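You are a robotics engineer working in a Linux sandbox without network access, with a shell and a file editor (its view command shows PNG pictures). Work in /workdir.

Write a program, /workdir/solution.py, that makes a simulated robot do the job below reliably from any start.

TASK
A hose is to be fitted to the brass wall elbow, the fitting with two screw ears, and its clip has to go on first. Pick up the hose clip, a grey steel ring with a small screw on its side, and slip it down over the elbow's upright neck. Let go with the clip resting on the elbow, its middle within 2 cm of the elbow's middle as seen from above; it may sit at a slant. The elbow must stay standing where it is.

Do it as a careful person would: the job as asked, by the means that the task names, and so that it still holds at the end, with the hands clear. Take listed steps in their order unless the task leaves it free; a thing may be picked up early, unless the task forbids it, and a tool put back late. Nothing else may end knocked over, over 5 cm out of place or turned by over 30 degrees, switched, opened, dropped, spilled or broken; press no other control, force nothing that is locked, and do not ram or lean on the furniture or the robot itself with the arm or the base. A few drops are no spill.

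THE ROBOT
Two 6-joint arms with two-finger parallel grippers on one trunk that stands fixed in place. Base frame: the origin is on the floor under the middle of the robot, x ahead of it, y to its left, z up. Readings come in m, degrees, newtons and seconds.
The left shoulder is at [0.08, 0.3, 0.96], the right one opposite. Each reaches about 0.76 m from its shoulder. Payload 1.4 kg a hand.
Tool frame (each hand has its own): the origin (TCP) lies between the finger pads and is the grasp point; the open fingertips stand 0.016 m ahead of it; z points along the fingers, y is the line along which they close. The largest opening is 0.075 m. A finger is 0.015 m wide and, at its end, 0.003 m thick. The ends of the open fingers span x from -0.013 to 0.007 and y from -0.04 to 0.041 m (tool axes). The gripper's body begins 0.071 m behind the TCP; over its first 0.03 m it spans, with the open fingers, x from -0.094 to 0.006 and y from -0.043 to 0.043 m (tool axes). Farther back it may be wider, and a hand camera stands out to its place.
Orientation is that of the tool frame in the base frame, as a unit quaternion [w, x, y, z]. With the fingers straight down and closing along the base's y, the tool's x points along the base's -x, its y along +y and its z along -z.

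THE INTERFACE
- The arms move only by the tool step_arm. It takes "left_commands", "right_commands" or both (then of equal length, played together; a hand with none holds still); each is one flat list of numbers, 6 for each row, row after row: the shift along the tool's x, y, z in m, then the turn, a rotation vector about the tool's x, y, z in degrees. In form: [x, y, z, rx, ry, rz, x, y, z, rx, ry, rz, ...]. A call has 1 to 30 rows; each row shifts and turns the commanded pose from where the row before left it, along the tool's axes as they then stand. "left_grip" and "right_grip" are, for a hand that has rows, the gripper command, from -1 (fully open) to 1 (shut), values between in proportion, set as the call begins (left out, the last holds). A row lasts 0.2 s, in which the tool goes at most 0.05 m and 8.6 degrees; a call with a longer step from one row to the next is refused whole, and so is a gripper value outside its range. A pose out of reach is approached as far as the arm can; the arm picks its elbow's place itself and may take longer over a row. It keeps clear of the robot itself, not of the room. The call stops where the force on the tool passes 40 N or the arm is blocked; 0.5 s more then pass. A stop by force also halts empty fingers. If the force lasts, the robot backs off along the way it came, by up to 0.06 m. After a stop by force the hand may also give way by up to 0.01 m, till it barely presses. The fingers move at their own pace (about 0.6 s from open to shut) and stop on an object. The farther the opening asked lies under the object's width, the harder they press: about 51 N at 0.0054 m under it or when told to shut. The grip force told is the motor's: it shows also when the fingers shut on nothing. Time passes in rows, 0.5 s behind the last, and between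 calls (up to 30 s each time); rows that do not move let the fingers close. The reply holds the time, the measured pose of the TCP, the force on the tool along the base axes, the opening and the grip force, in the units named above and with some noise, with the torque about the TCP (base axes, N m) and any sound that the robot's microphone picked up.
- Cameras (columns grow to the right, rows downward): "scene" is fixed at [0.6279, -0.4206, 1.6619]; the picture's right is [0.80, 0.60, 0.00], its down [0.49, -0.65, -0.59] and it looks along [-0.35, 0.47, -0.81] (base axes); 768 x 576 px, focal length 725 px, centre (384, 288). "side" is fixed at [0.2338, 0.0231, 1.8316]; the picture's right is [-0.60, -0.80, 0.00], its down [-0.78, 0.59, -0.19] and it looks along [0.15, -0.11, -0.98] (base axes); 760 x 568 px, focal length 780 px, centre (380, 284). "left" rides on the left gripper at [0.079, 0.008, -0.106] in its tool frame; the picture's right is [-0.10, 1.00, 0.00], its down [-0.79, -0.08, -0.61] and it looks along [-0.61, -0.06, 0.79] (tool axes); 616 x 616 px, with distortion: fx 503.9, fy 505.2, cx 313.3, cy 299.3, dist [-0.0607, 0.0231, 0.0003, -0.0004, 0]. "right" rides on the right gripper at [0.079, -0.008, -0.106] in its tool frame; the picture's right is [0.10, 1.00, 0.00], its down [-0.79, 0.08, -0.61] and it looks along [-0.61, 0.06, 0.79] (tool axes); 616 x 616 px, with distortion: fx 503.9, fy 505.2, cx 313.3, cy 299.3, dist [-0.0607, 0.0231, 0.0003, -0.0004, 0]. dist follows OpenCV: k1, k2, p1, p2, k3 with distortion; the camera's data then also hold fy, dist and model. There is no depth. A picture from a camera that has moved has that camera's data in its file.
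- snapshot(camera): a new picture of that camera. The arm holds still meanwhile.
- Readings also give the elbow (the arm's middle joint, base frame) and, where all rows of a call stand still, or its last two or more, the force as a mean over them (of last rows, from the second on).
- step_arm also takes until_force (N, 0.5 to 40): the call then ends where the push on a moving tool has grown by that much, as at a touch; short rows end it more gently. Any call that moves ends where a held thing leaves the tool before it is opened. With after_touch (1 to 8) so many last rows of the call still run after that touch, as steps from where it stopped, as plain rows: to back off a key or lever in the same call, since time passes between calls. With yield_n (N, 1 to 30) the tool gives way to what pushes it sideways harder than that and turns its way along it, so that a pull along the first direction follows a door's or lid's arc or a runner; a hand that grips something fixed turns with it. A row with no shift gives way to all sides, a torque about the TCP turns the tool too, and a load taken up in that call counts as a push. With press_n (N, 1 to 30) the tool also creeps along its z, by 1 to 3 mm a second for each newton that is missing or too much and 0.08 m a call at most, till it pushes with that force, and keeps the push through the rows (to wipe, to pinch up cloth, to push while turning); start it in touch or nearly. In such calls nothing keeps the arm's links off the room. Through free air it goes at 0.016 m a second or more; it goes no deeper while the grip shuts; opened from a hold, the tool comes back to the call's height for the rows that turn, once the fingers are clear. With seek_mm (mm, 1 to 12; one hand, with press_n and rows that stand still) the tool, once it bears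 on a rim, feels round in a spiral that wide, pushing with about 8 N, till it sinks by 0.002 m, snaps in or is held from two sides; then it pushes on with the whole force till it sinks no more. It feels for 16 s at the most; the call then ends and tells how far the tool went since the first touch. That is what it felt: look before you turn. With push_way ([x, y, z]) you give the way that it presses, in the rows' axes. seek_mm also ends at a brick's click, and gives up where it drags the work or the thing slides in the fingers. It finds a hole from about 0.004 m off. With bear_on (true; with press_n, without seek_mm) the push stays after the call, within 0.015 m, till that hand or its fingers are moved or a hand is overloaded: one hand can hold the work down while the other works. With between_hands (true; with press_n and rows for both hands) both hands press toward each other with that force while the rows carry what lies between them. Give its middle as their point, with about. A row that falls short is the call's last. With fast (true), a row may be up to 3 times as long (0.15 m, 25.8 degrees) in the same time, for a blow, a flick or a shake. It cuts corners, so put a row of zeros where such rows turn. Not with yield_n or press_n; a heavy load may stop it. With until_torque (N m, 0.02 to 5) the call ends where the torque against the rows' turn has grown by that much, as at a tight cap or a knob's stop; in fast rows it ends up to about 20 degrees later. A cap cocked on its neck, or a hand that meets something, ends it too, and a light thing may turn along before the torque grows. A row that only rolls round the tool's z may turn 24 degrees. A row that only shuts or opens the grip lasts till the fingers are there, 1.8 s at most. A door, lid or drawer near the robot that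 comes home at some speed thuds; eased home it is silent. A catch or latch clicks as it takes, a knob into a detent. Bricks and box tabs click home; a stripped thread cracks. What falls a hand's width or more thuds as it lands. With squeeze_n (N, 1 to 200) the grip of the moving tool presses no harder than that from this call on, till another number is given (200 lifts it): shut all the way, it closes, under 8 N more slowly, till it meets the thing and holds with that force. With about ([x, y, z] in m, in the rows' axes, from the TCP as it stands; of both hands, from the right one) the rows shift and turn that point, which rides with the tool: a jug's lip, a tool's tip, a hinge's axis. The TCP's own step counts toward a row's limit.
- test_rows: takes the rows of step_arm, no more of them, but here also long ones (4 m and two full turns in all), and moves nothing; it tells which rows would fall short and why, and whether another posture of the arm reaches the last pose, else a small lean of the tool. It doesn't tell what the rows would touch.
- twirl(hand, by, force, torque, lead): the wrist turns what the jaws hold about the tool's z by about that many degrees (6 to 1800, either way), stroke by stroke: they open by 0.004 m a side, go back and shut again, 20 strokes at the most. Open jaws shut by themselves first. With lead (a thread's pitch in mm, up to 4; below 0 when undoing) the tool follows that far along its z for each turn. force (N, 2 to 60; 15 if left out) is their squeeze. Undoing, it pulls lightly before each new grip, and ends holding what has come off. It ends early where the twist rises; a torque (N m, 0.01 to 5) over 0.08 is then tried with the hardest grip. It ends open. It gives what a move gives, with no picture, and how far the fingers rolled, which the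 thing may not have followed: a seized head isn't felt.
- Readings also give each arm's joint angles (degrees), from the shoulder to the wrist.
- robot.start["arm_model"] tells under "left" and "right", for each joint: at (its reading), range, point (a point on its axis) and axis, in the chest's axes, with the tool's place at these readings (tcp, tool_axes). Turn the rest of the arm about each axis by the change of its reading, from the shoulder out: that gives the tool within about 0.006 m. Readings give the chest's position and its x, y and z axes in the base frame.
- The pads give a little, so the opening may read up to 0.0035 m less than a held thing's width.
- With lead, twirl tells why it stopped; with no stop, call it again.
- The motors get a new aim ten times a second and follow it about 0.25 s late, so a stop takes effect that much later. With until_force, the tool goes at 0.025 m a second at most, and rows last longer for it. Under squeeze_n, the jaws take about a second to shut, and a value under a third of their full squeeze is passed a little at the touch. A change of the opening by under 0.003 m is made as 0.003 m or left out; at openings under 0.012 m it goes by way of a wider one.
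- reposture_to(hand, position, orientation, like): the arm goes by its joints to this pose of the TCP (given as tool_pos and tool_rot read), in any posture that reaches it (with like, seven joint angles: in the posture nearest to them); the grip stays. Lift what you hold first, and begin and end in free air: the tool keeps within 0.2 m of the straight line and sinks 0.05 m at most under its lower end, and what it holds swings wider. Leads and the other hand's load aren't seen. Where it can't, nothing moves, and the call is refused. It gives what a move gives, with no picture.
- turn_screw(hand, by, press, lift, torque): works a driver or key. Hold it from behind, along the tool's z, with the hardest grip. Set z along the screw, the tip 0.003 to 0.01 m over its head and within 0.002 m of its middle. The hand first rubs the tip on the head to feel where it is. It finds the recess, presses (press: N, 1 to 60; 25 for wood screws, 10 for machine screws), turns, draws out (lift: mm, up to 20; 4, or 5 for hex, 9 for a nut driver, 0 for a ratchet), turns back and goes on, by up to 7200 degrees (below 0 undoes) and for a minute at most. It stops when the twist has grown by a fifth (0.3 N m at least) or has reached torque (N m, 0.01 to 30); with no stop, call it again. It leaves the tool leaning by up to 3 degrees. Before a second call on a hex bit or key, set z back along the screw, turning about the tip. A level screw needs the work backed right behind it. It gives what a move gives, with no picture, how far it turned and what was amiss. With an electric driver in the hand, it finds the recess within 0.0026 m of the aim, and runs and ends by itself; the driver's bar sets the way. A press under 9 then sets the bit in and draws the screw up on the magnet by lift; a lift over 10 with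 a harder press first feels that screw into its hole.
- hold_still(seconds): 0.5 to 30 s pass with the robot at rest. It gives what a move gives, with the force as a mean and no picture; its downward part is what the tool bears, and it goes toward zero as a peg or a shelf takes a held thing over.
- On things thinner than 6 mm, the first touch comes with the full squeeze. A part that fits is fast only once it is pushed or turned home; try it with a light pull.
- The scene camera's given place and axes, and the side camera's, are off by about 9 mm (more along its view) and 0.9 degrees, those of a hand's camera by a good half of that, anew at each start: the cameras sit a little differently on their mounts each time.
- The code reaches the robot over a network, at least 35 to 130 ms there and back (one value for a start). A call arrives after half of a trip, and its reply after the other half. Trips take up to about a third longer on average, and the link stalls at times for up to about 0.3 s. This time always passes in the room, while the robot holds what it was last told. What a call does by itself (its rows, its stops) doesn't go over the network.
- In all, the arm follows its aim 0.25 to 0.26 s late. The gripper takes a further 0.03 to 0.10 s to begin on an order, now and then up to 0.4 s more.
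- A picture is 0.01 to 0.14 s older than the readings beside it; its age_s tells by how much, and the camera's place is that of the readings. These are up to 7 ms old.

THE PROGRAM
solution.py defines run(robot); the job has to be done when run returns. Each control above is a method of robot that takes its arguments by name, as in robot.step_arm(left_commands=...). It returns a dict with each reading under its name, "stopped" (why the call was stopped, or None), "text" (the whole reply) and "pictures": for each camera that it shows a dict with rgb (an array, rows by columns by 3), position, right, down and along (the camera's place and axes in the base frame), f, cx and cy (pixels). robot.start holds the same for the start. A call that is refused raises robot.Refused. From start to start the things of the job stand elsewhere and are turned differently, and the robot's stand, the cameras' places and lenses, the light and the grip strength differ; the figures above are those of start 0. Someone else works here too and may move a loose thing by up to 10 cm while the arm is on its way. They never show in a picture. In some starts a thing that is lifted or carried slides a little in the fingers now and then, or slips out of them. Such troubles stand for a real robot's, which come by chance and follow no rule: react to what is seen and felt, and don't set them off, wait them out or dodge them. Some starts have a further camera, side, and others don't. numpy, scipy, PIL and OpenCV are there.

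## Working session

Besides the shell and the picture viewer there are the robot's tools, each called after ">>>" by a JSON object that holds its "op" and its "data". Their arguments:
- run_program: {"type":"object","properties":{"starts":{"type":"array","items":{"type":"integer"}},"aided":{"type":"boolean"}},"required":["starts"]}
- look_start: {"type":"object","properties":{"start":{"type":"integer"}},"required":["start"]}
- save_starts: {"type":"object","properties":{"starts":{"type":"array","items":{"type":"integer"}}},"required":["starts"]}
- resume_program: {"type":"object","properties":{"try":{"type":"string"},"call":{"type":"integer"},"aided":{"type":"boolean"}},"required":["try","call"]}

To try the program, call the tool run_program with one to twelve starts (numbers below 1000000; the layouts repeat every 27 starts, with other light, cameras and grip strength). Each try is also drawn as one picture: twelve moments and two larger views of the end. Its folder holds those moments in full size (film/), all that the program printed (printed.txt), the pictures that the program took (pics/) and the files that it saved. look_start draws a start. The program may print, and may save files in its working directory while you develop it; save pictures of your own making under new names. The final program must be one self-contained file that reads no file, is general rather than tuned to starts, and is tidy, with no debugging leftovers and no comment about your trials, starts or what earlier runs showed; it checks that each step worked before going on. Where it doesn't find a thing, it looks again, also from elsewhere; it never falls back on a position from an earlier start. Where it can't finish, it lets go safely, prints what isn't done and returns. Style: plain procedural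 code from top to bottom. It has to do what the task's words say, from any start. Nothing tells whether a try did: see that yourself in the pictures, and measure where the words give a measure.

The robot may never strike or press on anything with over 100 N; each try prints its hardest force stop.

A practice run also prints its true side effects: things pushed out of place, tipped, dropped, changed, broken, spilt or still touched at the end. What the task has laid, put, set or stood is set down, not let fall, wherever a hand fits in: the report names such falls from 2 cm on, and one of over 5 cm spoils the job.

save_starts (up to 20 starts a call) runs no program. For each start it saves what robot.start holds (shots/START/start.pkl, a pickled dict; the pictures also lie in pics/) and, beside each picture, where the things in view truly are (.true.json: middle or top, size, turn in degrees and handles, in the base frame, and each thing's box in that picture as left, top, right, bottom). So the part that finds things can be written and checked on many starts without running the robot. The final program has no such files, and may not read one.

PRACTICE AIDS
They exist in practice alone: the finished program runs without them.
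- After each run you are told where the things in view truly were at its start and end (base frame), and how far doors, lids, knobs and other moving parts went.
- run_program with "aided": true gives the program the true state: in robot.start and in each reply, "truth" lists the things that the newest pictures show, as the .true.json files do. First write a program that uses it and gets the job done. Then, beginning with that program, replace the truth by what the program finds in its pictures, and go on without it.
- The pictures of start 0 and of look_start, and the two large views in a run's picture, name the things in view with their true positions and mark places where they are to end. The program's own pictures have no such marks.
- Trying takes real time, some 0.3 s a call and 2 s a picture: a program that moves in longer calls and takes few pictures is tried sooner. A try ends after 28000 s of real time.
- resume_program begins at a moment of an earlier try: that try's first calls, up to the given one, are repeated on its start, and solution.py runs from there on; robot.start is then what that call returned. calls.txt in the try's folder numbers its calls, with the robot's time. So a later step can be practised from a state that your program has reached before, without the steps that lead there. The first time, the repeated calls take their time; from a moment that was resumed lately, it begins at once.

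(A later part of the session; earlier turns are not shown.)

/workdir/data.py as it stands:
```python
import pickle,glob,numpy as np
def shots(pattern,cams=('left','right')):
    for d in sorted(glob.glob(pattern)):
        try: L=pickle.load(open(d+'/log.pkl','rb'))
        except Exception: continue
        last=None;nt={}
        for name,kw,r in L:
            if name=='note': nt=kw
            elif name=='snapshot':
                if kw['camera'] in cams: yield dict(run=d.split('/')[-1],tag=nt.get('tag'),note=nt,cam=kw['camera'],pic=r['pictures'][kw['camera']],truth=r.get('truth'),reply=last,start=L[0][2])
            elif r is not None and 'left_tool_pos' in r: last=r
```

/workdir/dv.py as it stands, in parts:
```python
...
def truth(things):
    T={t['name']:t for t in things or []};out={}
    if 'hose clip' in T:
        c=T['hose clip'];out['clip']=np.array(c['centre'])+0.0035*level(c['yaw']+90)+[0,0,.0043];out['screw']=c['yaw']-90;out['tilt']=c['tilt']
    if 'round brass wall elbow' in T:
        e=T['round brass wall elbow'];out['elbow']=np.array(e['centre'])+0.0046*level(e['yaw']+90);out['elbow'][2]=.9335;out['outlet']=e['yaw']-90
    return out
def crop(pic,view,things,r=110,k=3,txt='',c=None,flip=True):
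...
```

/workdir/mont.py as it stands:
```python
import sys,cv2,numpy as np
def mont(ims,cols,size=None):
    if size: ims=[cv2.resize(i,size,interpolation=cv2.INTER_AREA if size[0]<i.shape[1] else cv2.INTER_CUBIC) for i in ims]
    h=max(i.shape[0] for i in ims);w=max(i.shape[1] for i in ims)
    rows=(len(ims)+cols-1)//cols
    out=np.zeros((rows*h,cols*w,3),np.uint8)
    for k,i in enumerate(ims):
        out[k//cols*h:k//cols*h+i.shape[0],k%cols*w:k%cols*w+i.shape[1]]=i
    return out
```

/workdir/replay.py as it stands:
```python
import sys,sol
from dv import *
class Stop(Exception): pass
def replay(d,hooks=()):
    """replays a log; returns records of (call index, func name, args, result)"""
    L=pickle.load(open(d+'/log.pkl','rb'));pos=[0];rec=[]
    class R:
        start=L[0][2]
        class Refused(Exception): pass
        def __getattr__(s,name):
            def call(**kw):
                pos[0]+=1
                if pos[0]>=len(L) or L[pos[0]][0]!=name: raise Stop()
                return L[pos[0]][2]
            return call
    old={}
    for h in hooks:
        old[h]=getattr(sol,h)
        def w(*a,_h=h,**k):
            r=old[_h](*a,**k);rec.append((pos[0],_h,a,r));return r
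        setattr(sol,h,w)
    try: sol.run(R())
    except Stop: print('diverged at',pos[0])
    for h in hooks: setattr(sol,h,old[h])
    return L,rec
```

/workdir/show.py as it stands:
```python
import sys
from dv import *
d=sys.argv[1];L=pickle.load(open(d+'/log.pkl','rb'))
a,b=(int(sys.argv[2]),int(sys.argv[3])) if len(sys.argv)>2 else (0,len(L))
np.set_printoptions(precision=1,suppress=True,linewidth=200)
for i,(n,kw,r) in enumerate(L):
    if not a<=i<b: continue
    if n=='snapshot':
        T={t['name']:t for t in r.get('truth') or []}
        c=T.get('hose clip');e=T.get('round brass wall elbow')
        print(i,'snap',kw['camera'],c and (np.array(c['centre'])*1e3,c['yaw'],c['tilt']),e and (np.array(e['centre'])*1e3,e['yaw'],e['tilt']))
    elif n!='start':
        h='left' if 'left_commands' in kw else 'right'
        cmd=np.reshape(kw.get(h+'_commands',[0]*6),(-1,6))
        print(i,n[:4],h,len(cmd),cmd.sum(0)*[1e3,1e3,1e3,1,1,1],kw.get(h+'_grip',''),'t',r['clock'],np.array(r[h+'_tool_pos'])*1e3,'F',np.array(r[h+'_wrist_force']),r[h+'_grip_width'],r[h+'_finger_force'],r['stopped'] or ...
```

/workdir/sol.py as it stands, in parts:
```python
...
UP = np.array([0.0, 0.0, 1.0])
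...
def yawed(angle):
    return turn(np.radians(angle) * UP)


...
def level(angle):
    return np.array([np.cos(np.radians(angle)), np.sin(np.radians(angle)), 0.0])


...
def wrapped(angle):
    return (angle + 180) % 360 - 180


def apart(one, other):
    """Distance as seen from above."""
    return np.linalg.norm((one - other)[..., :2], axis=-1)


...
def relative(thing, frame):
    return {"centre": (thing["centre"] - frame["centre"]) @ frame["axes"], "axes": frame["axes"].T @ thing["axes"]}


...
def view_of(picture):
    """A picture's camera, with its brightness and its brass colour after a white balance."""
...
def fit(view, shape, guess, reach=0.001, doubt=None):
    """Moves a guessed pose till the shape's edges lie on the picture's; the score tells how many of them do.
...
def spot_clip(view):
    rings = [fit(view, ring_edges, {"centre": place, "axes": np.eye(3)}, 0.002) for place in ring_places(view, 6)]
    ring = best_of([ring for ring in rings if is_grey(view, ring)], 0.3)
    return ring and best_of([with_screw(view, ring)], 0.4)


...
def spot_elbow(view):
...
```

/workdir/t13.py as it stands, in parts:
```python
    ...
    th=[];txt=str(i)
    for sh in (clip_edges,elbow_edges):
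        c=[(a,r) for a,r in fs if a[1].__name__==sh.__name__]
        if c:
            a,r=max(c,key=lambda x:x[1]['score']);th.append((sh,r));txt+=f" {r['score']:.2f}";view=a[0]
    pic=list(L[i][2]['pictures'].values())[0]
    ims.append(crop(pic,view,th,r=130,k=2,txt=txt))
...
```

View /workdir/v/a.png

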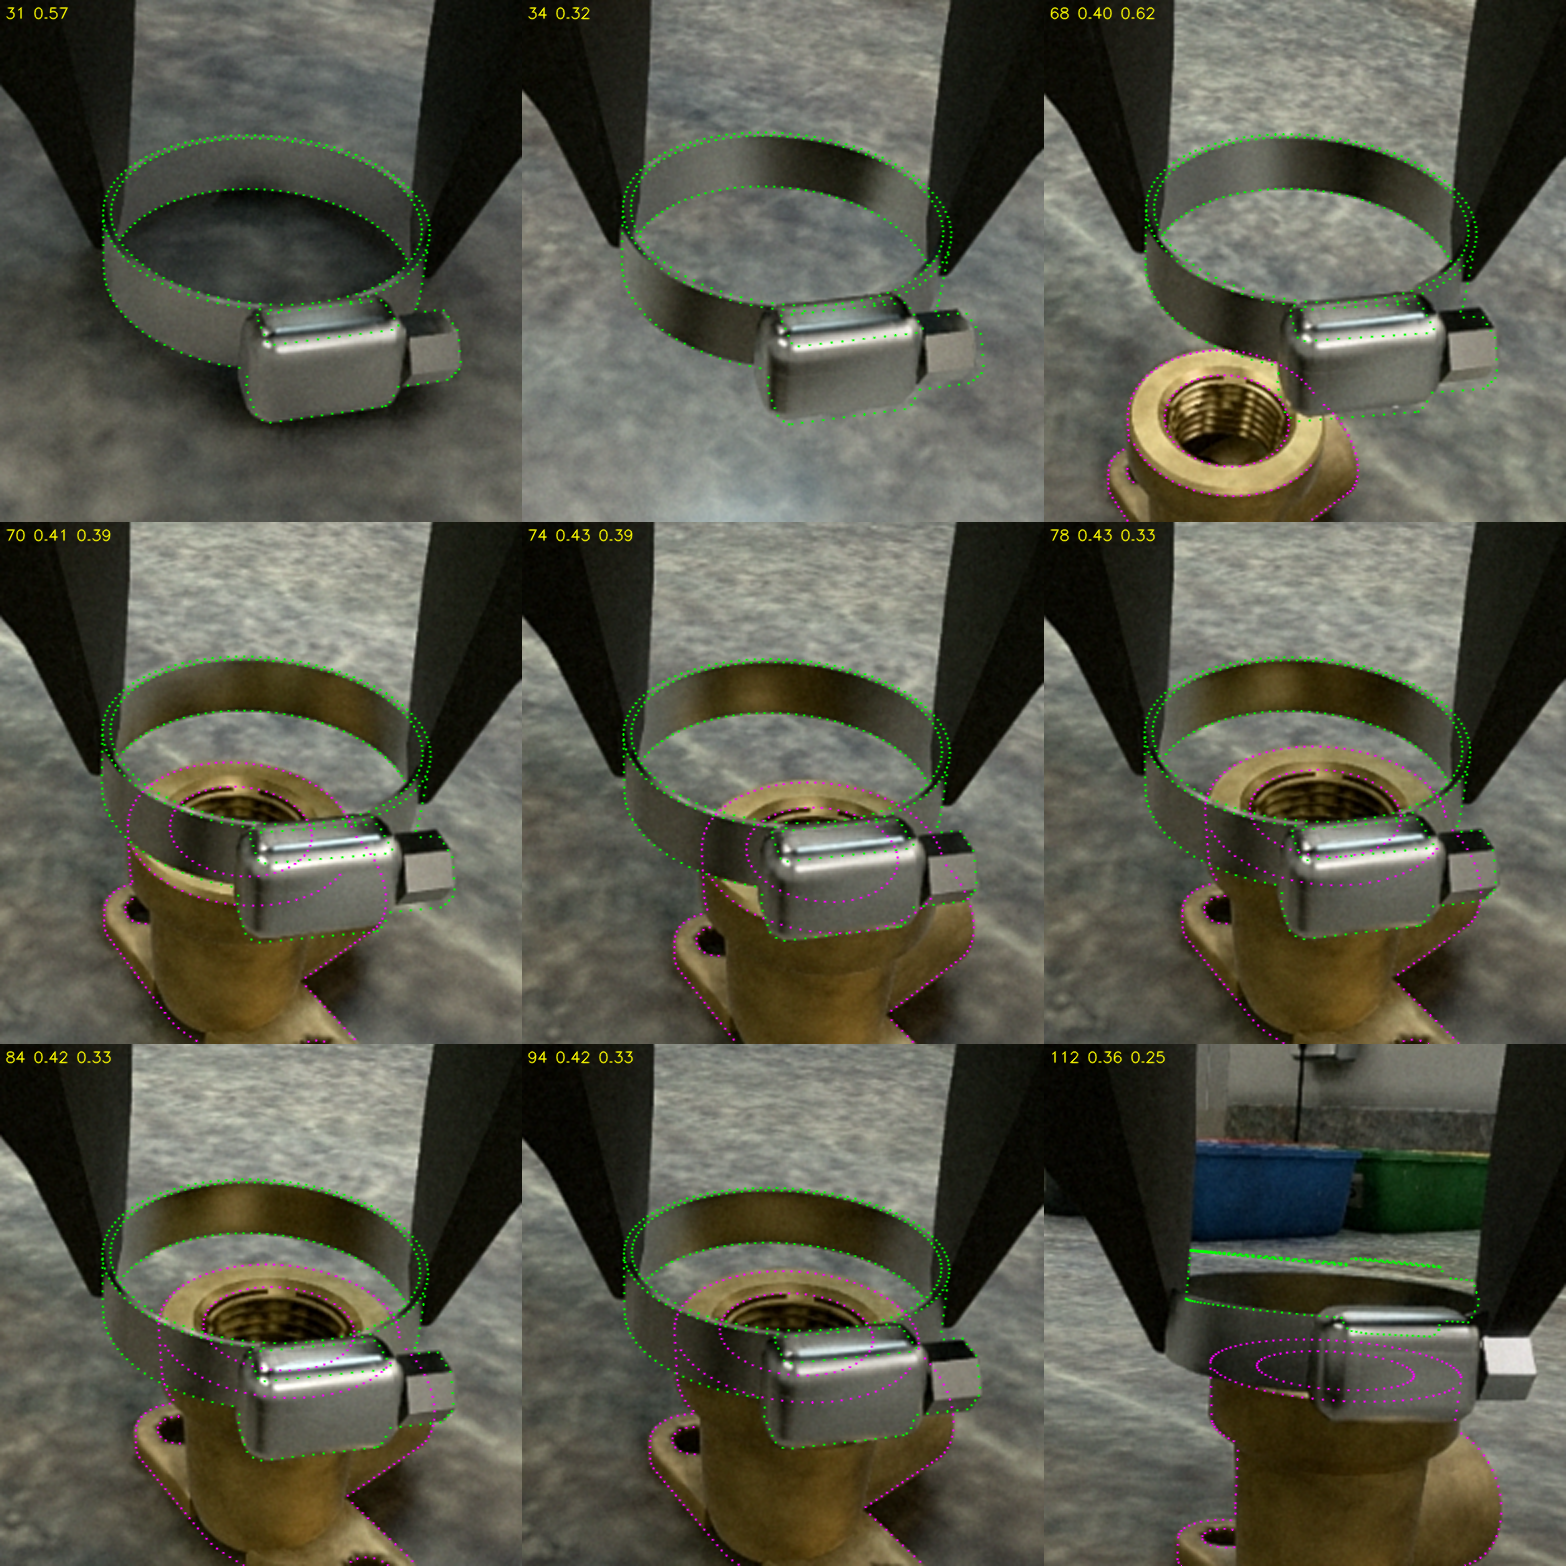

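```bash
cd /workdir && export OMP_NUM_THREADS=1 && cat > t14.py <<'E'
from replay import *
import io,contextlib
np.set_printoptions(precision=1,suppress=True,linewidth=200)
for d in sys.argv[1:]:
    with contextlib.redirect_stdout(io.StringIO()): L,rec=replay(d,['fit'])
    print(d)
    for i in sorted({k for k,*_ in rec}):
        T=truth(L[i][2].get('truth'))
        if 'clip' not in T or 'elbow' not in T or apart(T['clip'],T['elbow'])>0.02: continue
        fs=[(a,r) for k,h,a,r in rec if k==i];b={}
        for sh in (clip_edges,elbow_edges):
            c=[r for a,r in fs if a[1].__name__==sh.__name__]
            if c: b[sh.__name__]=max(c,key=lambda x:x['score'])
        if len(b)<2: continue
        c,e=b['clip_edges'],b['elbow_edges']
        rel=relative(e,c)['centre']*1e3
        tr=(T['elbow']-T['clip'])@yawed(T['screw'])*1e3
        r=L[i-1][2];h=L[i][1]['camera']
        print(i,'true',tr,'tilt',T['tilt'],'| seen',rel,f"{c['score']:.2f} {e['score']:.2f} rel tilt",np.degrees(relative(e,c)['axes'][:2,2]),'Fz',r[h+'_wrist_force'][2],r[h+'_grip_width'],'outlet',round(wrapped(T['outlet']-T['screw'])))
E
python3 t14.py runs/009_start0 runs/009_start1 runs/009_start2
```

```text
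runs/009_start0
68 true [-12.1  -5.1 -46.8] tilt 3 | seen [-16.4  -6.1 -49.3] 0.40 0.62 rel tilt [2.8 1.4] Fz -5.4 0.0391 outlet 120
70 true [ -3.4  -0.1 -19.8] tilt 2 | seen [ -6.4  -0.5 -19.9] 0.41 0.39 rel tilt [1.7 0.2] Fz 4.1 0.0391 outlet 120
72 true [ -2.   -0.4 -21.8] tilt 2 | seen [ -2.9  -0.7 -23.3] 0.40 0.52 rel tilt [1.6 1.7] Fz -1.4 0.0391 outlet 120
74 true [  5.    3.6 -14.8] tilt 3 | seen [  4.1   4.9 -16.5] 0.43 0.39 rel tilt [0.3 0.1] Fz 1.7 0.0391 outlet 119
76 true [  4.1   3.1 -11.8] tilt 3 | seen [  3.2   3.9 -13. ] 0.42 0.37 rel tilt [ 0.1 -0.5] Fz 2.1 0.0391 outlet 119
78 true [  1.9   3.  -10.8] tilt 3 | seen [  1.1   3.  -11.8] 0.43 0.33 rel tilt [-0.9 -0.4] Fz 2.0 0.0391 outlet 119
80 true [ 1.   2.5 -9.8] tilt 4 | seen [  0.2   3.1 -11.7] 0.43 0.33 rel tilt [-0.5  0.3] Fz 2.3 0.0391 outlet 119
82 true [ 1.   2.5 -9.8] tilt 4 | seen [  0.2   2.7 -11.4] 0.42 0.33 rel tilt [-1.2  0. ] Fz 5.5 0.0391 outlet 119
84 true [ 1.5  1.6 -9.8] tilt 4 | seen [  0.5   2.5 -11.2] 0.42 0.33 rel tilt [-1.8 -0.1] Fz 5.3 0.0391 outlet 119
86 true [ 1.5  1.6 -9.8] tilt 4 | seen [ -0.1   3.4 -12.4] 0.42 0.34 rel tilt [-0.5  1.1] Fz -0.4 0.0391 outlet 119
88 true [ 1.5  1.6 -9.8] tilt 4 | seen [  0.8   2.4 -11.1] 0.42 0.32 rel tilt [-1.1  0. ] Fz 7.3 0.0391 outlet 119
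90 true [ 1.9  0.7 -9.8] tilt 3 | seen [  1.6   1.7 -10.5] 0.43 0.34 rel tilt [ 0.1 -0.2] Fz 8.0 0.0391 outlet 119
92 true [ 2.8  1.2 -9.8] tilt 2 | seen [  0.9   2.2 -11.2] 0.43 0.37 rel tilt [0.5 0.5] Fz 9.5 0.0391 outlet 119
94 true [ 3.3  0.3 -9.8] tilt 2 | seen [  1.9   1.5 -10.8] 0.42 0.33 rel tilt [1.  0.2] Fz 10.7 0.0391 outlet 119
96 true [ 3.3  0.3 -9.8] tilt 2 | seen [  1.7   1.5 -10.9] 0.42 0.34 rel tilt [0.9 0.1] Fz 9.7 0.0391 outlet 119
98 true [ 3.3  0.3 -9.8] tilt 2 | seen [ 2.5  1.  -9.9] 0.42 0.36 rel tilt [0.6 0. ] Fz 9.7 0.0391 outlet 119
100 true [ 3.3  0.3 -9.8] tilt 1 | seen [  2.4   1.2 -10.2] 0.41 0.37 rel tilt [2.1 0.3] Fz 12.1 0.0391 outlet 119
102 true [ 3.3  0.3 -9.8] tilt 2 | seen [  1.3   1.3 -10.8] 0.43 0.37 rel tilt [ 1.3 -0.3] Fz 8.9 0.0391 outlet 119
104 true [ 3.3  0.3 -9.8] tilt 2 | seen [  1.7   1.2 -10.4] 0.43 0.36 rel tilt [1.1 0.2] Fz 10.9 0.0391 outlet 119
106 true [ 3.3  0.3 -9.8] tilt 2 | seen [  2.3   1.2 -10.1] 0.44 0.37 rel tilt [1.6 0.1] Fz 10.9 0.0391 outlet 119
108 true [ 3.3  0.3 -8.8] tilt 1 | seen [  1.7   1.1 -10. ] 0.43 0.37 rel tilt [ 1.6 -0.3] Fz 9.4 0.0391 outlet 119
110 true [ 3.3  0.3 -8.8] tilt 1 | seen [ 1.7  1.  -9.9] 0.40 0.37 rel tilt [ 1.7 -0.6] Fz 10.9 0.0391 outlet 119
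112 true [ 3.8 -0.5 -8.8] tilt 1 | seen [ 42.8 -24.8 -13.7] 0.36 0.25 rel tilt [ 5.5 -6.2] Fz 10.6 0.0391 outlet 119
114 true [-5.1  2.6 -8.8] tilt 7 | seen [-11.5   2.1 -15.2] 0.39 0.09 rel tilt [ 5.5 -1.6] Fz 3.3 0.0391 outlet 116
runs/009_start1
31 true [ -5.2   6.7 -46.8] tilt 2 | seen [ -6.9   9.5 -48.2] 0.64 0.70 rel tilt [ 2.9 -2.4] Fz 2.2 0.048 outlet -33
33 true [  3.7   3.3 -32.8] tilt 2 | seen [  5.6   5.1 -34.7] 0.62 0.60 rel tilt [0.2 0.1] Fz 2.7 0.048 outlet -35
35 true [ -1.8  -0.6 -30.8] tilt 3 | seen [ -0.7   1.  -32.4] 0.59 0.62 rel tilt [0.1 1.1] Fz 1.3 0.048 outlet -35
37 true [ -2.1   1.3 -24.8] tilt 3 | seen [ -0.9   2.5 -25.5] 0.62 0.57 rel tilt [0.3 0.7] Fz 1.1 0.048 outlet -35
39 true [ -1.6  -1.6 -22.8] tilt 3 | seen [ -0.7  -0.3 -23.6] 0.63 0.56 rel tilt [0.3 1. ] Fz 1.8 0.048 outlet -35
41 true [ -2.4  -2.8 -17.8] tilt 3 | seen [ -0.7  -1.4 -19.3] 0.64 0.55 rel tilt [0.1 0.8] Fz 2.6 0.048 outlet -35
43 true [ -1.8  -0.6 -10.8] tilt 3 | seen [ -0.9   0.8 -11.6] 0.63 0.43 rel tilt [0.  0.9] Fz 1.5 0.048 outlet -35
45 true [-2.4 -2.8 -9.8] tilt 3 | seen [ -1.1  -0.9 -11. ] 0.63 0.47 rel tilt [-0.8  2.2] Fz 3.0 0.048 outlet -35
47 true [-2.1 -4.7 -9.8] tilt 2 | seen [ -0.7  -2.7 -10.7] 0.62 0.42 rel tilt [-0.2  0.4] Fz 1.8 0.048 outlet -35
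49 true [-2.1 -4.7 -9.8] tilt 2 | seen [ -0.6  -2.8 -10.7] 0.62 0.42 rel tilt [0.1 0.2] Fz 3.5 0.048 outlet -35
51 true [-2.1 -4.8 -9.8] tilt 2 | seen [ -0.5  -3.1 -10.6] 0.62 0.42 rel tilt [ 0.3 -0. ] Fz 3.7 0.048 outlet -34
53 true [-1.2 -3.7 -9.8] tilt 2 | seen [ -0.   -2.  -10.6] 0.62 0.43 rel tilt [0.4 0.7] Fz 3.3 0.048 outlet -34
55 true [-1.4 -2.7 -9.8] tilt 2 | seen [  0.1  -1.4 -10.6] 0.62 0.43 rel tilt [0.5 0.7] Fz 3.0 0.048 outlet -34
57 true [-1.4 -2.7 -9.8] tilt 3 | seen [ -0.2  -1.  -10.8] 0.62 0.45 rel tilt [-0.1  2.1] Fz 5.4 0.048 outlet -34
59 true [-1.4 -2.7 -9.8] tilt 2 | seen [ -0.2  -0.9 -10.6] 0.62 0.44 rel tilt [-0.1  1.9] Fz 3.6 0.048 outlet -34
61 true [-1.4 -2.7 -9.8] tilt 1 | seen [  0.1  -0.9 -10.5] 0.62 0.43 rel tilt [0.7 0.1] Fz 2.5 0.048 outlet -34
63 true [-1.4 -2.7 -9.8] tilt 1 | seen [  0.1  -1.  -10.4] 0.61 0.44 rel tilt [ 0.7 -0.1] Fz 7.9 0.048 outlet -34
65 true [-1.2 -3.7 -8.8] tilt 4 | seen [ 0.3 -1.2 -9.3] 0.57 0.44 rel tilt [ 0.9 -4.1] Fz 10.2 0.048 outlet -34
67 true [-0.3 -3.5 -8.8] tilt 2 | seen [ 0.3 -1.1 -9.7] 0.58 0.43 rel tilt [ 0.5 -1.8] Fz 10.5 0.048 outlet -34
69 true [-0.1 -4.5 -8.8] tilt 2 | seen [ 0.9 -1.5 -9.7] 0.58 0.42 rel tilt [ 0.1 -1.8] Fz 11.3 0.048 outlet -34
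71 true [ 0.1 -5.4 -8.8] tilt 2 | seen [ 1.3 -1.9 -9.4] 0.54 0.43 rel tilt [-0.1 -1.5] Fz 11.6 0.0482 outlet -35
73 true [ 0.1 -5.4 -8.8] tilt 2 | seen [ 1.3 -2.2 -9.5] 0.49 0.43 rel tilt [-0.  -0.9] Fz 8.8 0.0482 outlet -35
75 true [ 0.  -5.4 -8.8] tilt 2 | seen [ 0.6 -2.8 -9.4] 0.42 0.42 rel tilt [-0.3 -1. ] Fz 7.3 0.0482 outlet -36
77 true [ 0.  -5.4 -8.8] tilt 2 | seen [ 0.7 -2.4 -9.5] 0.45 0.42 rel tilt [-0.4 -0.7] Fz 6.2 0.0482 outlet -36
79 true [-0.3 -3.4 -8.8] tilt 2 | seen [ 1.  -0.6 -9.4] 0.45 0.41 rel tilt [-0.3 -0.8] Fz 5.5 0.0482 outlet -36
81 true [-0.3 -3.4 -9.8] tilt 2 | seen [ 0.9  0.1 -9.6] 0.51 0.43 rel tilt [-0.4 -0.6] Fz 7.3 0.0482 outlet -36
83 true [-0.3 -3.4 -9.8] tilt 3 | seen [ 0.8 -0.2 -9.5] 0.52 0.41 rel tilt [-0.5 -0.3] Fz 9.5 0.0482 outlet -36
85 true [-0.3 -3.4 -8.8] tilt 2 | seen [ -8.2  -8.6 -16.3] 0.47 0.30 rel tilt [-0.7 -4.7] Fz 9.9 0.0482 outlet -36
87 true [ -0.7  -0.5 -10.8] tilt 5 | seen [ 0.4  0.5 -9.1] 0.53 0.39 rel tilt [ 1.1 -2.1] Fz 7.0 0.0482 outlet -35
89 true [-0.6 -1.5 -9.8] tilt 3 | seen [  0.9 -35.4 -14.5] 0.45 0.26 rel tilt [ 2.4 -5.7] Fz 5.0 0.0482 outlet -35
133 true [ -1.6   5.6 -43.8] tilt 2 | seen [ -2.6   7.5 -45.5] 0.59 0.61 rel tilt [ 2.5 -2.1] Fz 2.5 0.048 outlet -38
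135 true [  1.5   5.1 -31.8] tilt 2 | seen [  1.6   6.4 -33.3] 0.55 0.59 rel tilt [ 0.7 -0.5] Fz 0.8 0.048 outlet -38
137 true [ -0.6  -0.4 -28.8] tilt 2 | seen [  0.6   0.  -30. ] 0.59 0.58 rel tilt [0.4 0.9] Fz 1.2 0.048 outlet -37
139 true [ -0.8   0.6 -23.8] tilt 2 | seen [ -0.2   1.1 -25.3] 0.58 0.56 rel tilt [0.4 0.8] Fz 0.8 0.048 outlet -37
141 true [ -1.6  -0.5 -19.8] tilt 2 | seen [ -0.4  -0.3 -21.5] 0.59 0.59 rel tilt [0.4 1.2] Fz 2.5 0.048 outlet -37
143 true [ -1.6  -0.5 -13.8] tilt 2 | seen [ -0.9  -0.2 -15.7] 0.58 0.46 rel tilt [-0.   1.2] Fz 2.6 0.048 outlet -37
145 true [-1.4 -1.5 -9.8] tilt 2 | seen [ -1.    0.1 -11.4] 0.59 0.40 rel tilt [-0.2  1.8] Fz 3.4 0.048 outlet -37
147 true [-1.4 -1.5 -9.8] tilt 2 | seen [ -1.   -0.1 -11. ] 0.61 0.39 rel tilt [-0.6  1. ] Fz 7.3 0.048 outlet -37
149 true [-1.3 -2.5 -8.8] tilt 3 | seen [ -1.    0.1 -10.4] 0.58 0.41 rel tilt [-1.4 -1.1] Fz 7.9 0.048 outlet -37
151 true [-1.1 -3.5 -8.8] tilt 5 | seen [-1.1  0.4 -9.6] 0.57 0.43 rel tilt [-2.4 -2.9] Fz 8.2 0.048 outlet -37
153 true [-0.8 -4.5 -8.8] tilt 9 | seen [-0.9  0.4 -8.9] 0.50 0.42 rel tilt [-2.1 -5.8] Fz 10.3 0.0482 outlet -36
155 true [ 0.2 -5.5 -8.8] tilt 11 | seen [-1.2 -0.1 -8. ] 0.48 0.44 rel tilt [-2.5 -6.7] Fz 9.0 0.0482 outlet -34
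157 true [  0.9  -4.3 -11.8] tilt 8 | seen [ -1.8   0.2 -10. ] 0.52 0.44 rel tilt [0.  1.1] Fz 8.3 0.0482 outlet -35
159 true [  2.1  -5.1 -11.8] tilt 9 | seen [ -1.3  -0.7 -10.1] 0.49 0.43 rel tilt [0.3 1.5] Fz 9.6 0.0482 outlet -35
161 true [  2.3  -6.1 -11.8] tilt 9 | seen [-0.8 -1.5 -9.7] 0.46 0.42 rel tilt [-0.4  0.4] Fz 9.1 0.0482 outlet -35
163 true [  2.5  -7.  -10.8] tilt 9 | seen [ 0.  -2.1 -9.6] 0.43 0.42 rel tilt [-0.6  0. ] Fz 11.3 0.0482 outlet -35
165 true [  2.5  -7.  -10.8] tilt 9 | seen [ 0.2 -2.2 -9.5] 0.42 0.43 rel tilt [-0.5 -0.1] Fz 9.7 0.0482 outlet -35
167 true [  2.3  -6.1 -10.8] tilt 9 | seen [ 0.3 -2.3 -9.5] 0.42 0.43 rel tilt [-0.6 -0.2] Fz 9.8 0.0482 outlet -35
169 true [  3.2  -5.9 -10.8] tilt 9 | seen [ 0.4 -2.4 -9.4] 0.42 0.43 rel tilt [-0.7 -0.5] Fz 7.8 0.0482 outlet -34
171 true [  3.4  -6.9 -10.8] tilt 9 | seen [ 14.  -29.8 -20.7] 0.44 0.28 rel tilt [-2.  -5.7] Fz 5.9 0.0482 outlet -34
173 true [ 4.2 -0.8 -7.8] tilt 12 | seen [ 13.9 -26.8 -13.3] 0.47 0.13 rel tilt [-12.9   3. ] Fz 6.0 0.0482 outlet -35
175 true [-3.1  0.2 15.2] tilt 22 | seen [-1.   5.9 22.9] 0.42 0.00 rel tilt [ 17.1 -39. ] Fz -0.5 0.0482 outlet -33
runs/009_start2
34 true [  3.   -8.  -52.8] tilt 1 | seen [  3.   -9.8 -55.2] 0.47 0.56 rel tilt [1.8 0.1] Fz -2.9 0.0479 outlet -3
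36 true [ -1.7  -5.2 -35.8] tilt 2 | seen [  0.3  -6.9 -37.8] 0.47 0.52 rel tilt [-0.   0.3] Fz 2.0 0.0479 outlet -2
38 true [ -2.3   0.9 -28.8] tilt 3 | seen [ -0.6  -1.  -30.7] 0.47 0.50 rel tilt [ 0.  -0.2] Fz 2.4 0.0479 outlet -2
40 true [ -2.6   1.8 -20.8] tilt 3 | seen [ -0.7  -0.3 -22.7] 0.51 0.47 rel tilt [-0.   0.3] Fz 1.5 0.0479 outlet -2
42 true [ -1.9   3.1 -14.8] tilt 3 | seen [ -0.7   0.3 -16.5] 0.48 0.48 rel tilt [-0.   0.2] Fz 1.4 0.0479 outlet -2
44 true [-1.9  3.1 -9.8] tilt 2 | seen [ -0.6  -0.  -10.9] 0.51 0.30 rel tilt [0.3 1.5] Fz 3.6 0.0479 outlet -2
46 true [-1.9  3.1 -8.8] tilt 3 | seen [ -0.6   0.3 -10.7] 0.52 0.30 rel tilt [0.2 2. ] Fz 5.2 0.0479 outlet -2
48 true [-1.9  3.1 -7.8] tilt 5 | seen [-0.6  0.3 -9.4] 0.49 0.30 rel tilt [0.1 5.9] Fz 6.8 0.0479 outlet -2
50 true [-1.9  3.1 -8.8] tilt 3 | seen [ -0.4   0.3 -10.1] 0.49 0.33 rel tilt [0.2 3.3] Fz 6.3 0.0479 outlet -2
52 true [-0.9  3.3 -8.8] tilt 3 | seen [-0.2  0.8 -9.5] 0.45 0.34 rel tilt [-0.1  3.5] Fz 5.9 0.0479 outlet -2
54 true [-1.8  3.2 -9.8] tilt 3 | seen [ -0.2   0.9 -10.4] 0.44 0.34 rel tilt [-0.1 -0.2] Fz 7.2 0.0479 outlet -3
56 true [-1.8  3.2 -9.8] tilt 3 | seen [ -0.3   0.8 -10.7] 0.44 0.33 rel tilt [-0.5 -0.9] Fz 4.6 0.0479 outlet -3
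58 true [-1.8  3.2 -9.8] tilt 4 | seen [ -0.2   0.7 -10.8] 0.46 0.33 rel tilt [-0.2 -1.5] Fz 4.9 0.0479 outlet -3
60 true [-1.3 -2.5  1.2] tilt 3 | seen [ 0.1 -5.2 -0.2] 0.39 0.23 rel tilt [-1.7  2.4] Fz -0.3 0.0479 outlet -8
62 true [ -0.6   2.9 -13.8] tilt 3 | seen [  0.4   0.1 -14.5] 0.42 0.41 rel tilt [-0.5  2.3] Fz -2.1 0.0479 outlet -9
64 true [-1.5  6.8 -9.8] tilt 3 | seen [ -0.4   3.5 -10.5] 0.43 0.38 rel tilt [-0.3  0.1] Fz 2.8 0.0479 outlet -9
66 true [-1.   4.8 -9.8] tilt 3 | seen [ -0.3   1.3 -10.6] 0.43 0.31 rel tilt [-0.4 -0. ] Fz 2.2 0.0479 outlet -9
68 true [-1.   4.8 -9.8] tilt 3 | seen [ -0.4   2.4 -10.7] 0.42 0.32 rel tilt [-0.3 -1.4] Fz 2.4 0.0479 outlet -9
70 true [-0.8  3.9 -9.8] tilt 3 | seen [ -0.1   0.9 -11. ] 0.43 0.32 rel tilt [ 0.  -1.2] Fz 1.8 0.0479 outlet -9
72 true [ -0.8   3.9 -10.8] tilt 4 | seen [ -0.1   1.  -11.1] 0.44 0.31 rel tilt [-0.2 -2.1] Fz 4.2 0.0479 outlet -9
74 true [-0.3  1.9 -9.8] tilt 3 | seen [  0.1  -1.1 -10.9] 0.45 0.32 rel tilt [-0.1 -1.7] Fz -0.1 0.0479 outlet -9
76 true [-0.3  1.9 -9.8] tilt 3 | seen [  0.1  -0.9 -10.8] 0.45 0.31 rel tilt [-0.  -1.7] Fz 3.0 0.0479 outlet -9
78 true [-1.3  1.7 -9.8] tilt 3 | seen [  0.1  -0.9 -10.8] 0.46 0.32 rel tilt [ 0.  -1.6] Fz 6.1 0.0479 outlet -9
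80 true [-0.3  1.9 -9.8] tilt 3 | seen [  0.1  -1.  -10.8] 0.46 0.30 rel tilt [ 0.  -1.6] Fz 7.5 0.0479 outlet -8
82 true [-0.3  1.9 -9.8] tilt 3 | seen [  0.1  -0.9 -10.9] 0.46 0.31 rel tilt [-0.2 -1.7] Fz 6.8 0.0479 outlet -8
84 true [-0.3  1.9 -9.8] tilt 4 | seen [  0.1  -0.7 -10.8] 0.44 0.31 rel tilt [ 0.1 -2. ] Fz 5.4 0.0479 outlet -8
86 true [-1.2 -2.2  1.2] tilt 3 | seen [ 0.4 -5.3  0.6] 0.37 0.21 rel tilt [-0.1  2.4] Fz -1.2 0.0479 outlet -12
88 true [-0.5  3.3 -9.8] tilt 3 | seen [  0.3  -0.5 -10.3] 0.44 0.32 rel tilt [0.2 2.9] Fz -0.2 0.0479 outlet -14
90 true [  0.3  12.8 -13.8] tilt 2 | seen [ -0.    9.8 -14.4] 0.43 0.43 rel tilt [-0.1  0. ] Fz 1.4 0.0479 outlet -14
92 true [ 0.3  4.5 -9.8] tilt 2 | seen [  0.4   1.6 -10.5] 0.43 0.30 rel tilt [0.1 0.4] Fz 1.7 0.0479 outlet -14
145 true [ -3.4  -3.  -53.8] tilt 3 | seen [ -3.3  -1.5 -55.8] 0.44 0.55 rel tilt [ 0.6 -2. ] Fz -6.1 0.0409 outlet -70
147 true [ -7.7  -1.6 -27.8] tilt 2 | seen [ -8.3  -2.9 -28.9] 0.45 0.42 rel tilt [1.5 0.3] Fz 2.6 0.0409 outlet -71
149 true [ -1.4   0.7 -25.8] tilt 3 | seen [ -1.5   0.4 -27. ] 0.48 0.48 rel tilt [-0.3  0. ] Fz -0.5 0.0409 outlet -71
151 true [ -0.7   1.4 -19.8] tilt 3 | seen [ -1.6   0.5 -21.7] 0.49 0.39 rel tilt [-0.2  0.4] Fz 1.8 0.0409 outlet -71
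153 true [ -0.    2.2 -12.8] tilt 3 | seen [ -1.8   0.3 -15.3] 0.43 0.26 rel tilt [-0.4  1.2] Fz 2.0 0.0409 outlet -71
155 true [ 0.7  1.5 -8.8] tilt 2 | seen [ -1.5   0.3 -11. ] 0.49 0.26 rel tilt [2.7 2.7] Fz 4.5 0.0409 outlet -72
157 true [ 0.6  2.9 -8.8] tilt 2 | seen [ 0.1  1.2 -9.9] 0.46 0.27 rel tilt [3.9 2.7] Fz 3.2 0.0409 outlet -71
```

```bash
cd /workdir && export OMP_NUM_THREADS=1
python3 - <<'E'
import json,glob
d=json.load(open(glob.glob('/workdir/shots/0/pics/*side.true.json')[0]))
for t in (d if isinstance(d,list) else d['things']):
    if 'clip' in t['name'] or 'elbow' in t['name']: print(t)
E
cat > t15.py <<'E'
from replay import *
import io,contextlib
np.set_printoptions(precision=2,suppress=True,linewidth=200)
rows=[]
for d in sys.argv[1:]:
    with contextlib.redirect_stdout(io.StringIO()): L,rec=replay(d,['fit'])
    for i in sorted({k for k,*_ in rec}):
        th={t['name']:t for t in L[i][2].get('truth') or []}
        if 'hose clip' not in th or 'round brass wall elbow' not in th: continue
        C,E=th['hose clip'],th['round brass wall elbow']
        fs=[(a,r) for k,h,a,r in rec if k==i];b={}
        for sh in (clip_edges,elbow_edges):
            c=[(a[0],r) for a,r in fs if a[1].__name__==sh.__name__]
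            if c: b[sh.__name__]=max(c,key=lambda x:x[1]['score'])
        if len(b)<2 or C['tilt']>4: continue
        (v,c),(_,e)=b['clip_edges'],b['elbow_edges']
        if e['score']<0.3 or c['score']<0.38 or apart(c['centre'],e['centre'])>0.03: continue
        # true world frame from the elbow's fit
        Rw=yawed(E['yaw']-90)@e['axes'].T
        if (Rw[0,0]<0.8): continue
        seen=Rw@(e['centre']-c['centre']);sight=Rw@(c['centre']-v['eye'])
        rows.append((d,i,np.array(E['centre'])-C['centre']-seen,sight,level(C['yaw']-90),level(E['yaw']-90)))
A=[];B=[]
for d,i,err,s,sc,ou in rows:
    A.append(np.column_stack([s,sc*1e-3,np.cross(UP,sc)*1e-3,ou*1e-3,np.cross(UP,ou)*1e-3,UP*1e-3]));B.append(err)
A=np.vstack(A);B=np.concatenate(B);x=np.linalg.lstsq(A,B,rcond=None)[0]
print(len(rows),'scale%',x[0]*100,'screw,side,outlet,side,z',x[1:],'res',np.std((A@x-B).reshape(-1,3),0)*1e3)
E
python3 t15.py runs/009_start0 runs/009_start1 runs/009_start2
```

```text
{'name': 'hose clip', 'centre': [0.489, -0.164, 0.906], 'size': [0.042, 0.049, 0.012], 'yaw': -37.0, 'tilt': 0, 'foot_top_z': [0.9, 0.912], 'box': [359, 142, 400, 177]}
{'name': 'round brass wall elbow', 'centre': [0.446, 0.045, 0.917], 'size': [0.054, 0.041, 0.034], 'yaw': 90.0, 'tilt': 0, 'foot_top_z': [0.9, 0.933], 'box': [244, 269, 284, 308]}
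88 scale% -1.8899234090323989 screw,side,outlet,side,z [ -4.55   0.06   4.47   0.05 -12.05] res [0.58 0.5  0.46]
```

```bash
cd /workdir && export OMP_NUM_THREADS=1 && cat > t16.py <<'E'
from replay import *
import io,contextlib
ims=[]
for d,i in (('runs/009_start0',72),('runs/009_start1',141),('runs/009_start2',42),('runs/009_start2',151)):
    with contextlib.redirect_stdout(io.StringIO()): L,rec=replay(d,['fit'])
    fs=[(a,r) for k,h,a,r in rec if k==i];th=[];txt=str(i)
    for sh in (clip_edges,elbow_edges):
        c=[(a,r) for a,r in fs if a[1].__name__==sh.__name__]
        if c:
            a,r=max(c,key=lambda x:x[1]['score']);th.append((sh,r));txt+=f" {r['score']:.2f}";view=a[0]
    pic=list(L[i][2]['pictures'].values())[0]
    ims.append(crop(pic,view,th[:1],r=110,k=4,txt=txt))
cv2.imwrite('v/a.png',mont(ims,2))
E
python3 t16.py
```

```text
(no output)
```

View /workdir/v/a.png

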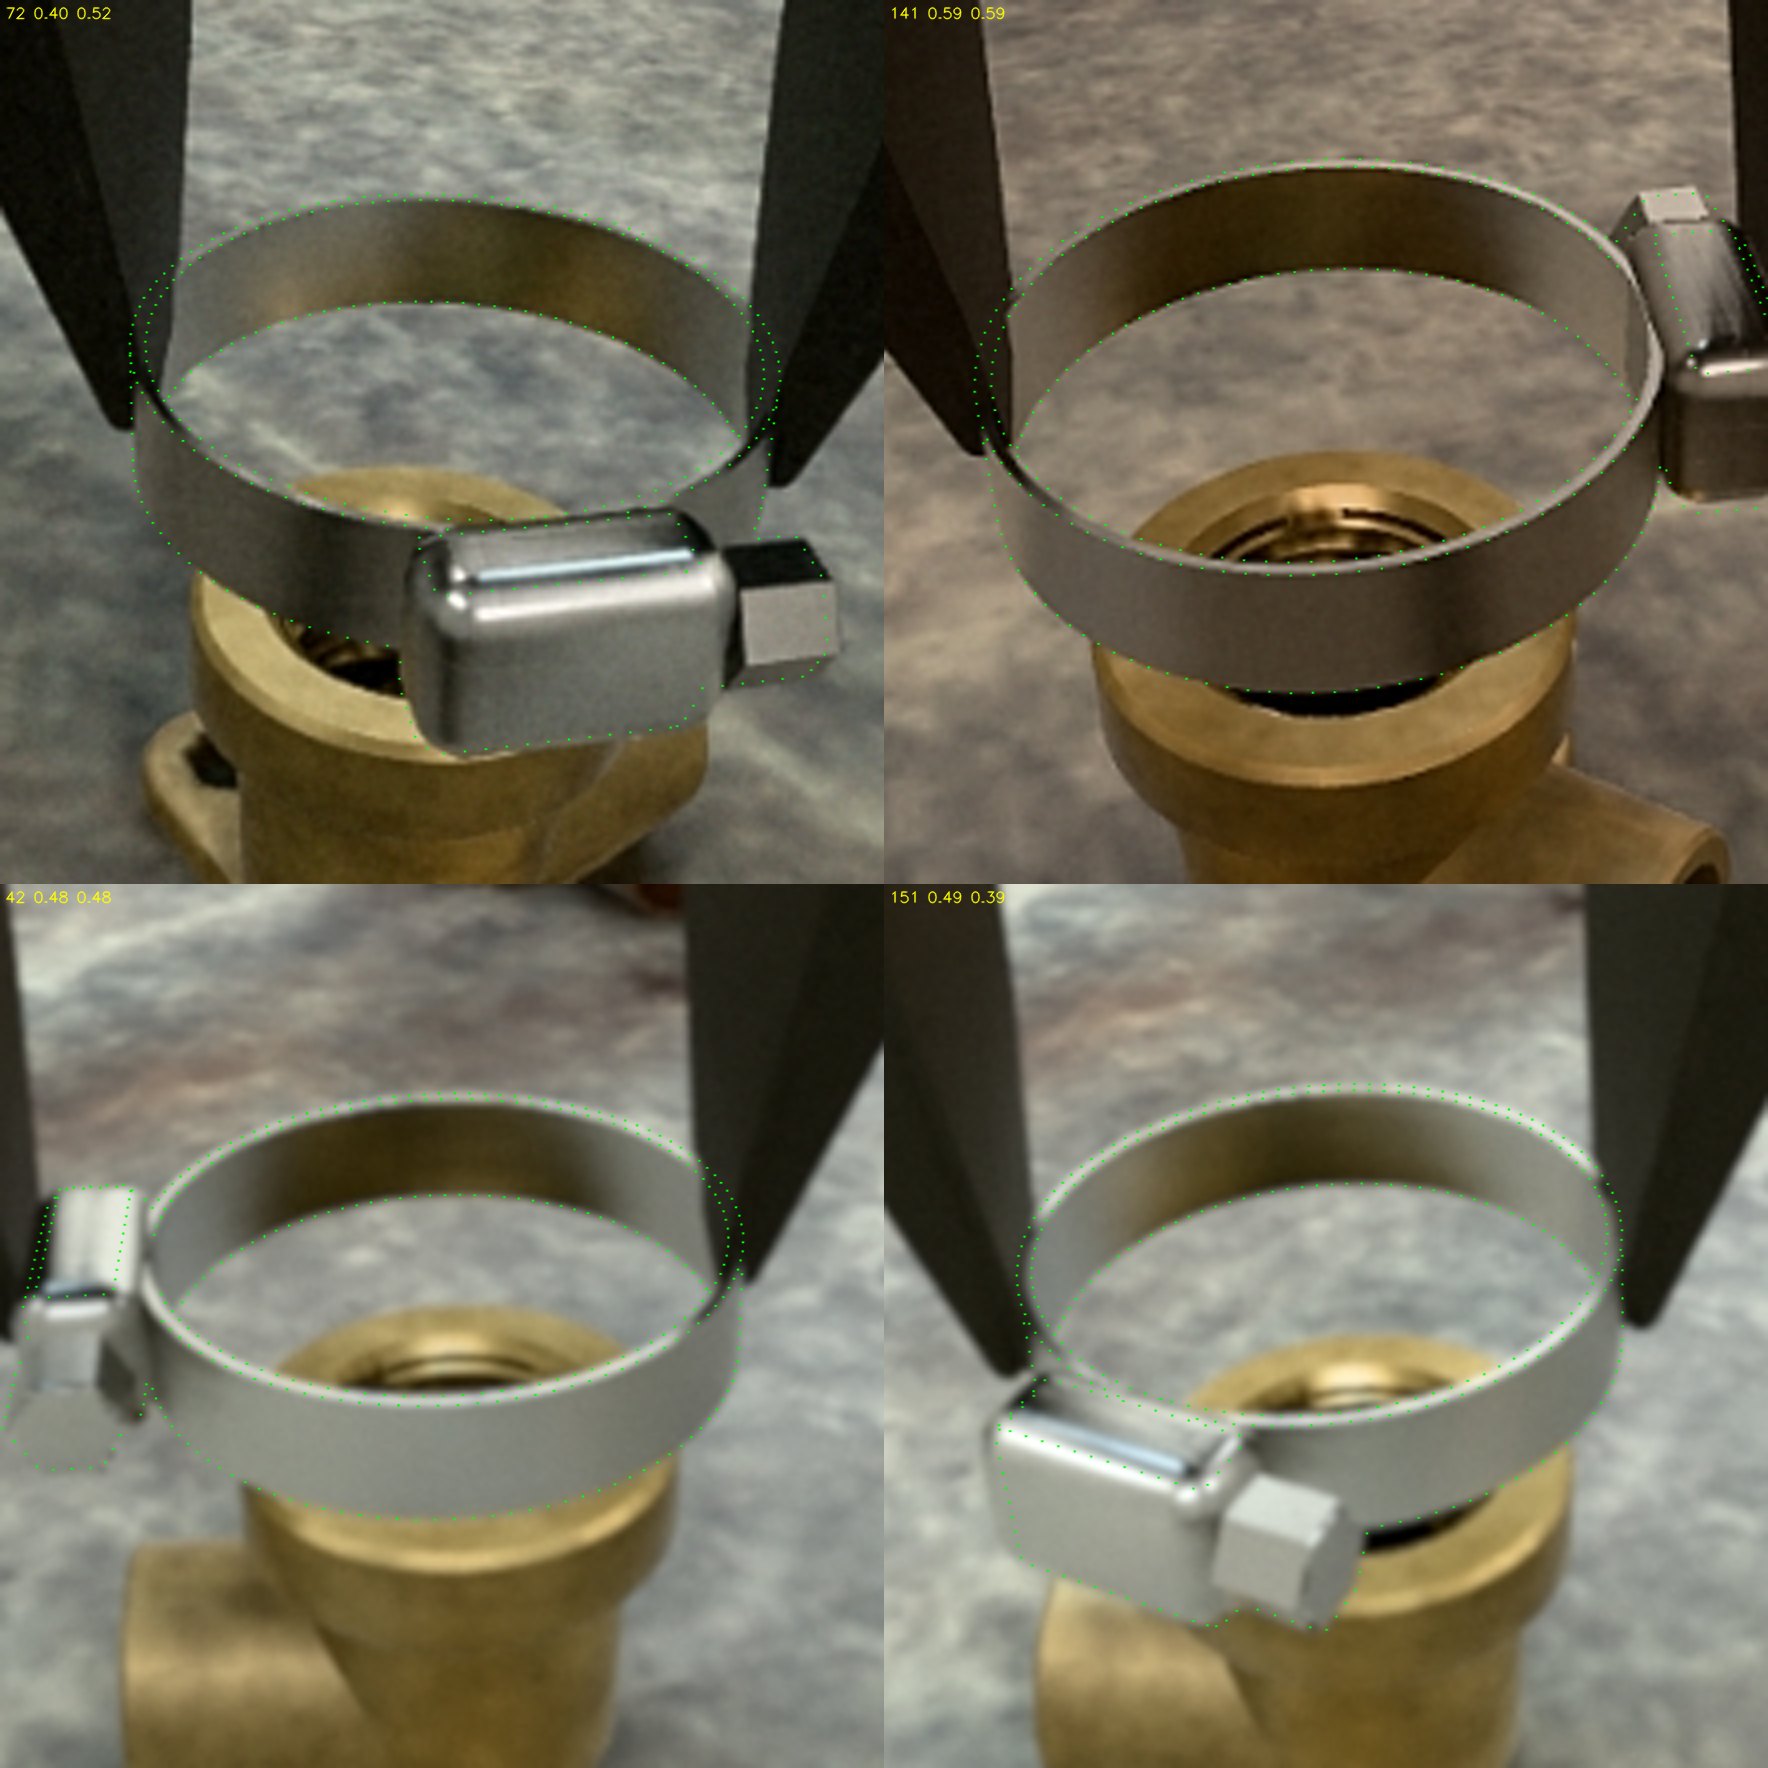

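```bash
cd /workdir && export OMP_NUM_THREADS=1 && cat > t17.py <<'E'
from dv import *
out=[]
for s in shots('runs/00[78]_*'):
    th={t['name']:t for t in s['truth'] or []}
    if 'hose clip' not in th or 'round brass wall elbow' not in th: continue
    C,E=th['hose clip'],th['round brass wall elbow']
    if C['centre'][2]>0.907: continue
    v=view_of(s['pic']);v['doubt']=(0.015,0.1)
    c=spot_clip(v)
    e=c and spot_elbow(v)
    if not e: continue
    v['doubt']=(0.05,0.2)
    c=fit(v,clip_edges,c);e=fit(v,elbow_edges,e)
    out.append((s['run'],v['eye'],c,e,C,E))
pickle.dump(out,open('both.pkl','wb'));print(len(out))
E
time python3 t17.py
cat > t18.py <<'E'
from dv import *
from scipy.optimize import least_squares
D=pickle.load(open('both.pkl','rb'))
def res(x):
    r=[]
    for run,eye,c,e,C,E in D:
        pc=eye+(1+x[0]/100)*(c['centre']-eye)+c['axes']@[x[2]*1e-3,0,-.0047]
        pe=eye+(1+x[1]/100)*(e['centre']-eye)+e['axes']@[x[3]*1e-3,0,-.01675]
        d=pe-pc;n=(c['axes'][:,2]+e['axes'][:,2])/2
        t=np.array(E['centre'])-C['centre'];t[2]=0.011
        r.append([np.linalg.norm(d)-np.linalg.norm(t),d@n-0.011])
    return np.array(r)*1e3
s=least_squares(lambda x:res(x).ravel(),[0,0,3.5,4.6],loss='soft_l1')
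print(s.x,np.sqrt(np.diag(np.linalg.inv(s.jac.T@s.jac))),res(s.x).std(0))
for d,r in zip(D,res(s.x)): print(d[0],np.round(r,1),round(np.linalg.norm(d[2]['centre']-d[1]),3),round(np.linalg.norm(d[3]['centre']-d[1]),3),round(d[2]['score'],2),round(d[3]['score'],2))
E
python3 t18.py | head -60
```

```text
42
[-0.93115047 -3.57209122  4.11793014  3.28281567] [0.30893885 0.28889901 0.39897086 0.50521414] [1.57362437 2.45758255]
007_start111 [0.6 0.1] 0.143 0.267 0.64 0.56
007_start115 [-0.4  0.9] 0.305 0.35 0.58 0.55
007_start116 [-1.4  1.9] 0.288 0.241 0.64 0.65
007_start116 [-1.4  1.4] 0.219 0.175 0.62 0.55
007_start119 [-2.4  2.9] 0.286 0.415 0.46 0.57
007_start119 [-3.3  2.5] 0.214 0.353 0.5 0.6
008_start123 [-7.1 -6.5] 0.315 0.19 0.41 0.64
008_start123 [-3.2 -3.2] 0.341 0.186 0.44 0.66
008_start123 [-0.8 -2.1] 0.342 0.196 0.43 0.6
008_start123 [ 0.9 -5.4] 0.184 0.295 0.46 0.6
008_start128 [ 0.3 -2.8] 0.256 0.317 0.73 0.69
008_start128 [-0.  -2.7] 0.21 0.271 0.8 0.67
008_start128 [-0.3 -2.5] 0.195 0.256 0.8 0.65
008_start128 [-0.2 -2.5] 0.176 0.246 0.76 0.64
008_start128 [ 0.  -1.1] 0.196 0.263 0.76 0.63
008_start128 [ 0.8 -1.5] 0.179 0.246 0.73 0.62
008_start128 [ 1.6 -2.1] 0.205 0.272 0.69 0.64
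008_start128 [ 0.3 -1.4] 0.194 0.244 0.57 0.61
008_start128 [-0.2 -1.2] 0.2 0.24 0.77 0.53
008_start130 [-1.3 -0.1] 0.282 0.24 0.63 0.7
008_start130 [-0.4  0.7] 0.231 0.186 0.69 0.71
008_start130 [-0.2  1. ] 0.216 0.17 0.69 0.71
008_start130 [0.6 2. ] 0.205 0.156 0.64 0.68
008_start130 [-0.5  1.4] 0.242 0.173 0.66 0.66
008_start130 [0.2 1.8] 0.242 0.171 0.53 0.59
008_start130 [1.  2.2] 0.213 0.162 0.48 0.58
008_start130 [0.8 2.1] 0.237 0.189 0.48 0.63
008_start130 [-0.1  0.9] 0.193 0.18 0.56 0.63
008_start130 [0.1 1.2] 0.199 0.184 0.64 0.7
008_start130 [0.3 2.1] 0.226 0.206 0.7 0.7
008_start130 [-0.1  1. ] 0.251 0.219 0.66 0.7
008_start133 [-1.2  0.4] 0.27 0.222 0.49 0.64
008_start133 [-0.4  1.5] 0.223 0.171 0.57 0.66
008_start133 [-0.7  1. ] 0.207 0.153 0.6 0.64
008_start133 [1.7 3.3] 0.278 0.161 0.45 0.62
008_start133 [1.9 3.4] 0.28 0.159 0.42 0.55
008_start133 [-2.  1.] 0.25 0.149 0.41 0.52
008_start133 [-0.   2.3] 0.271 0.171 0.41 0.58
008_start133 [0.2 4.4] 0.251 0.189 0.58 0.69
008_start135 [0.6 5.8] 0.365 0.164 0.5 0.58
008_start135 [ 2.1 -0.6] 0.191 0.366 0.47 0.56
008_start135 [ 0.5 -0.4] 0.196 0.361 0.67 0.42
real	3m26.507s
user	3m25.750s
sys	0m2.123s
```

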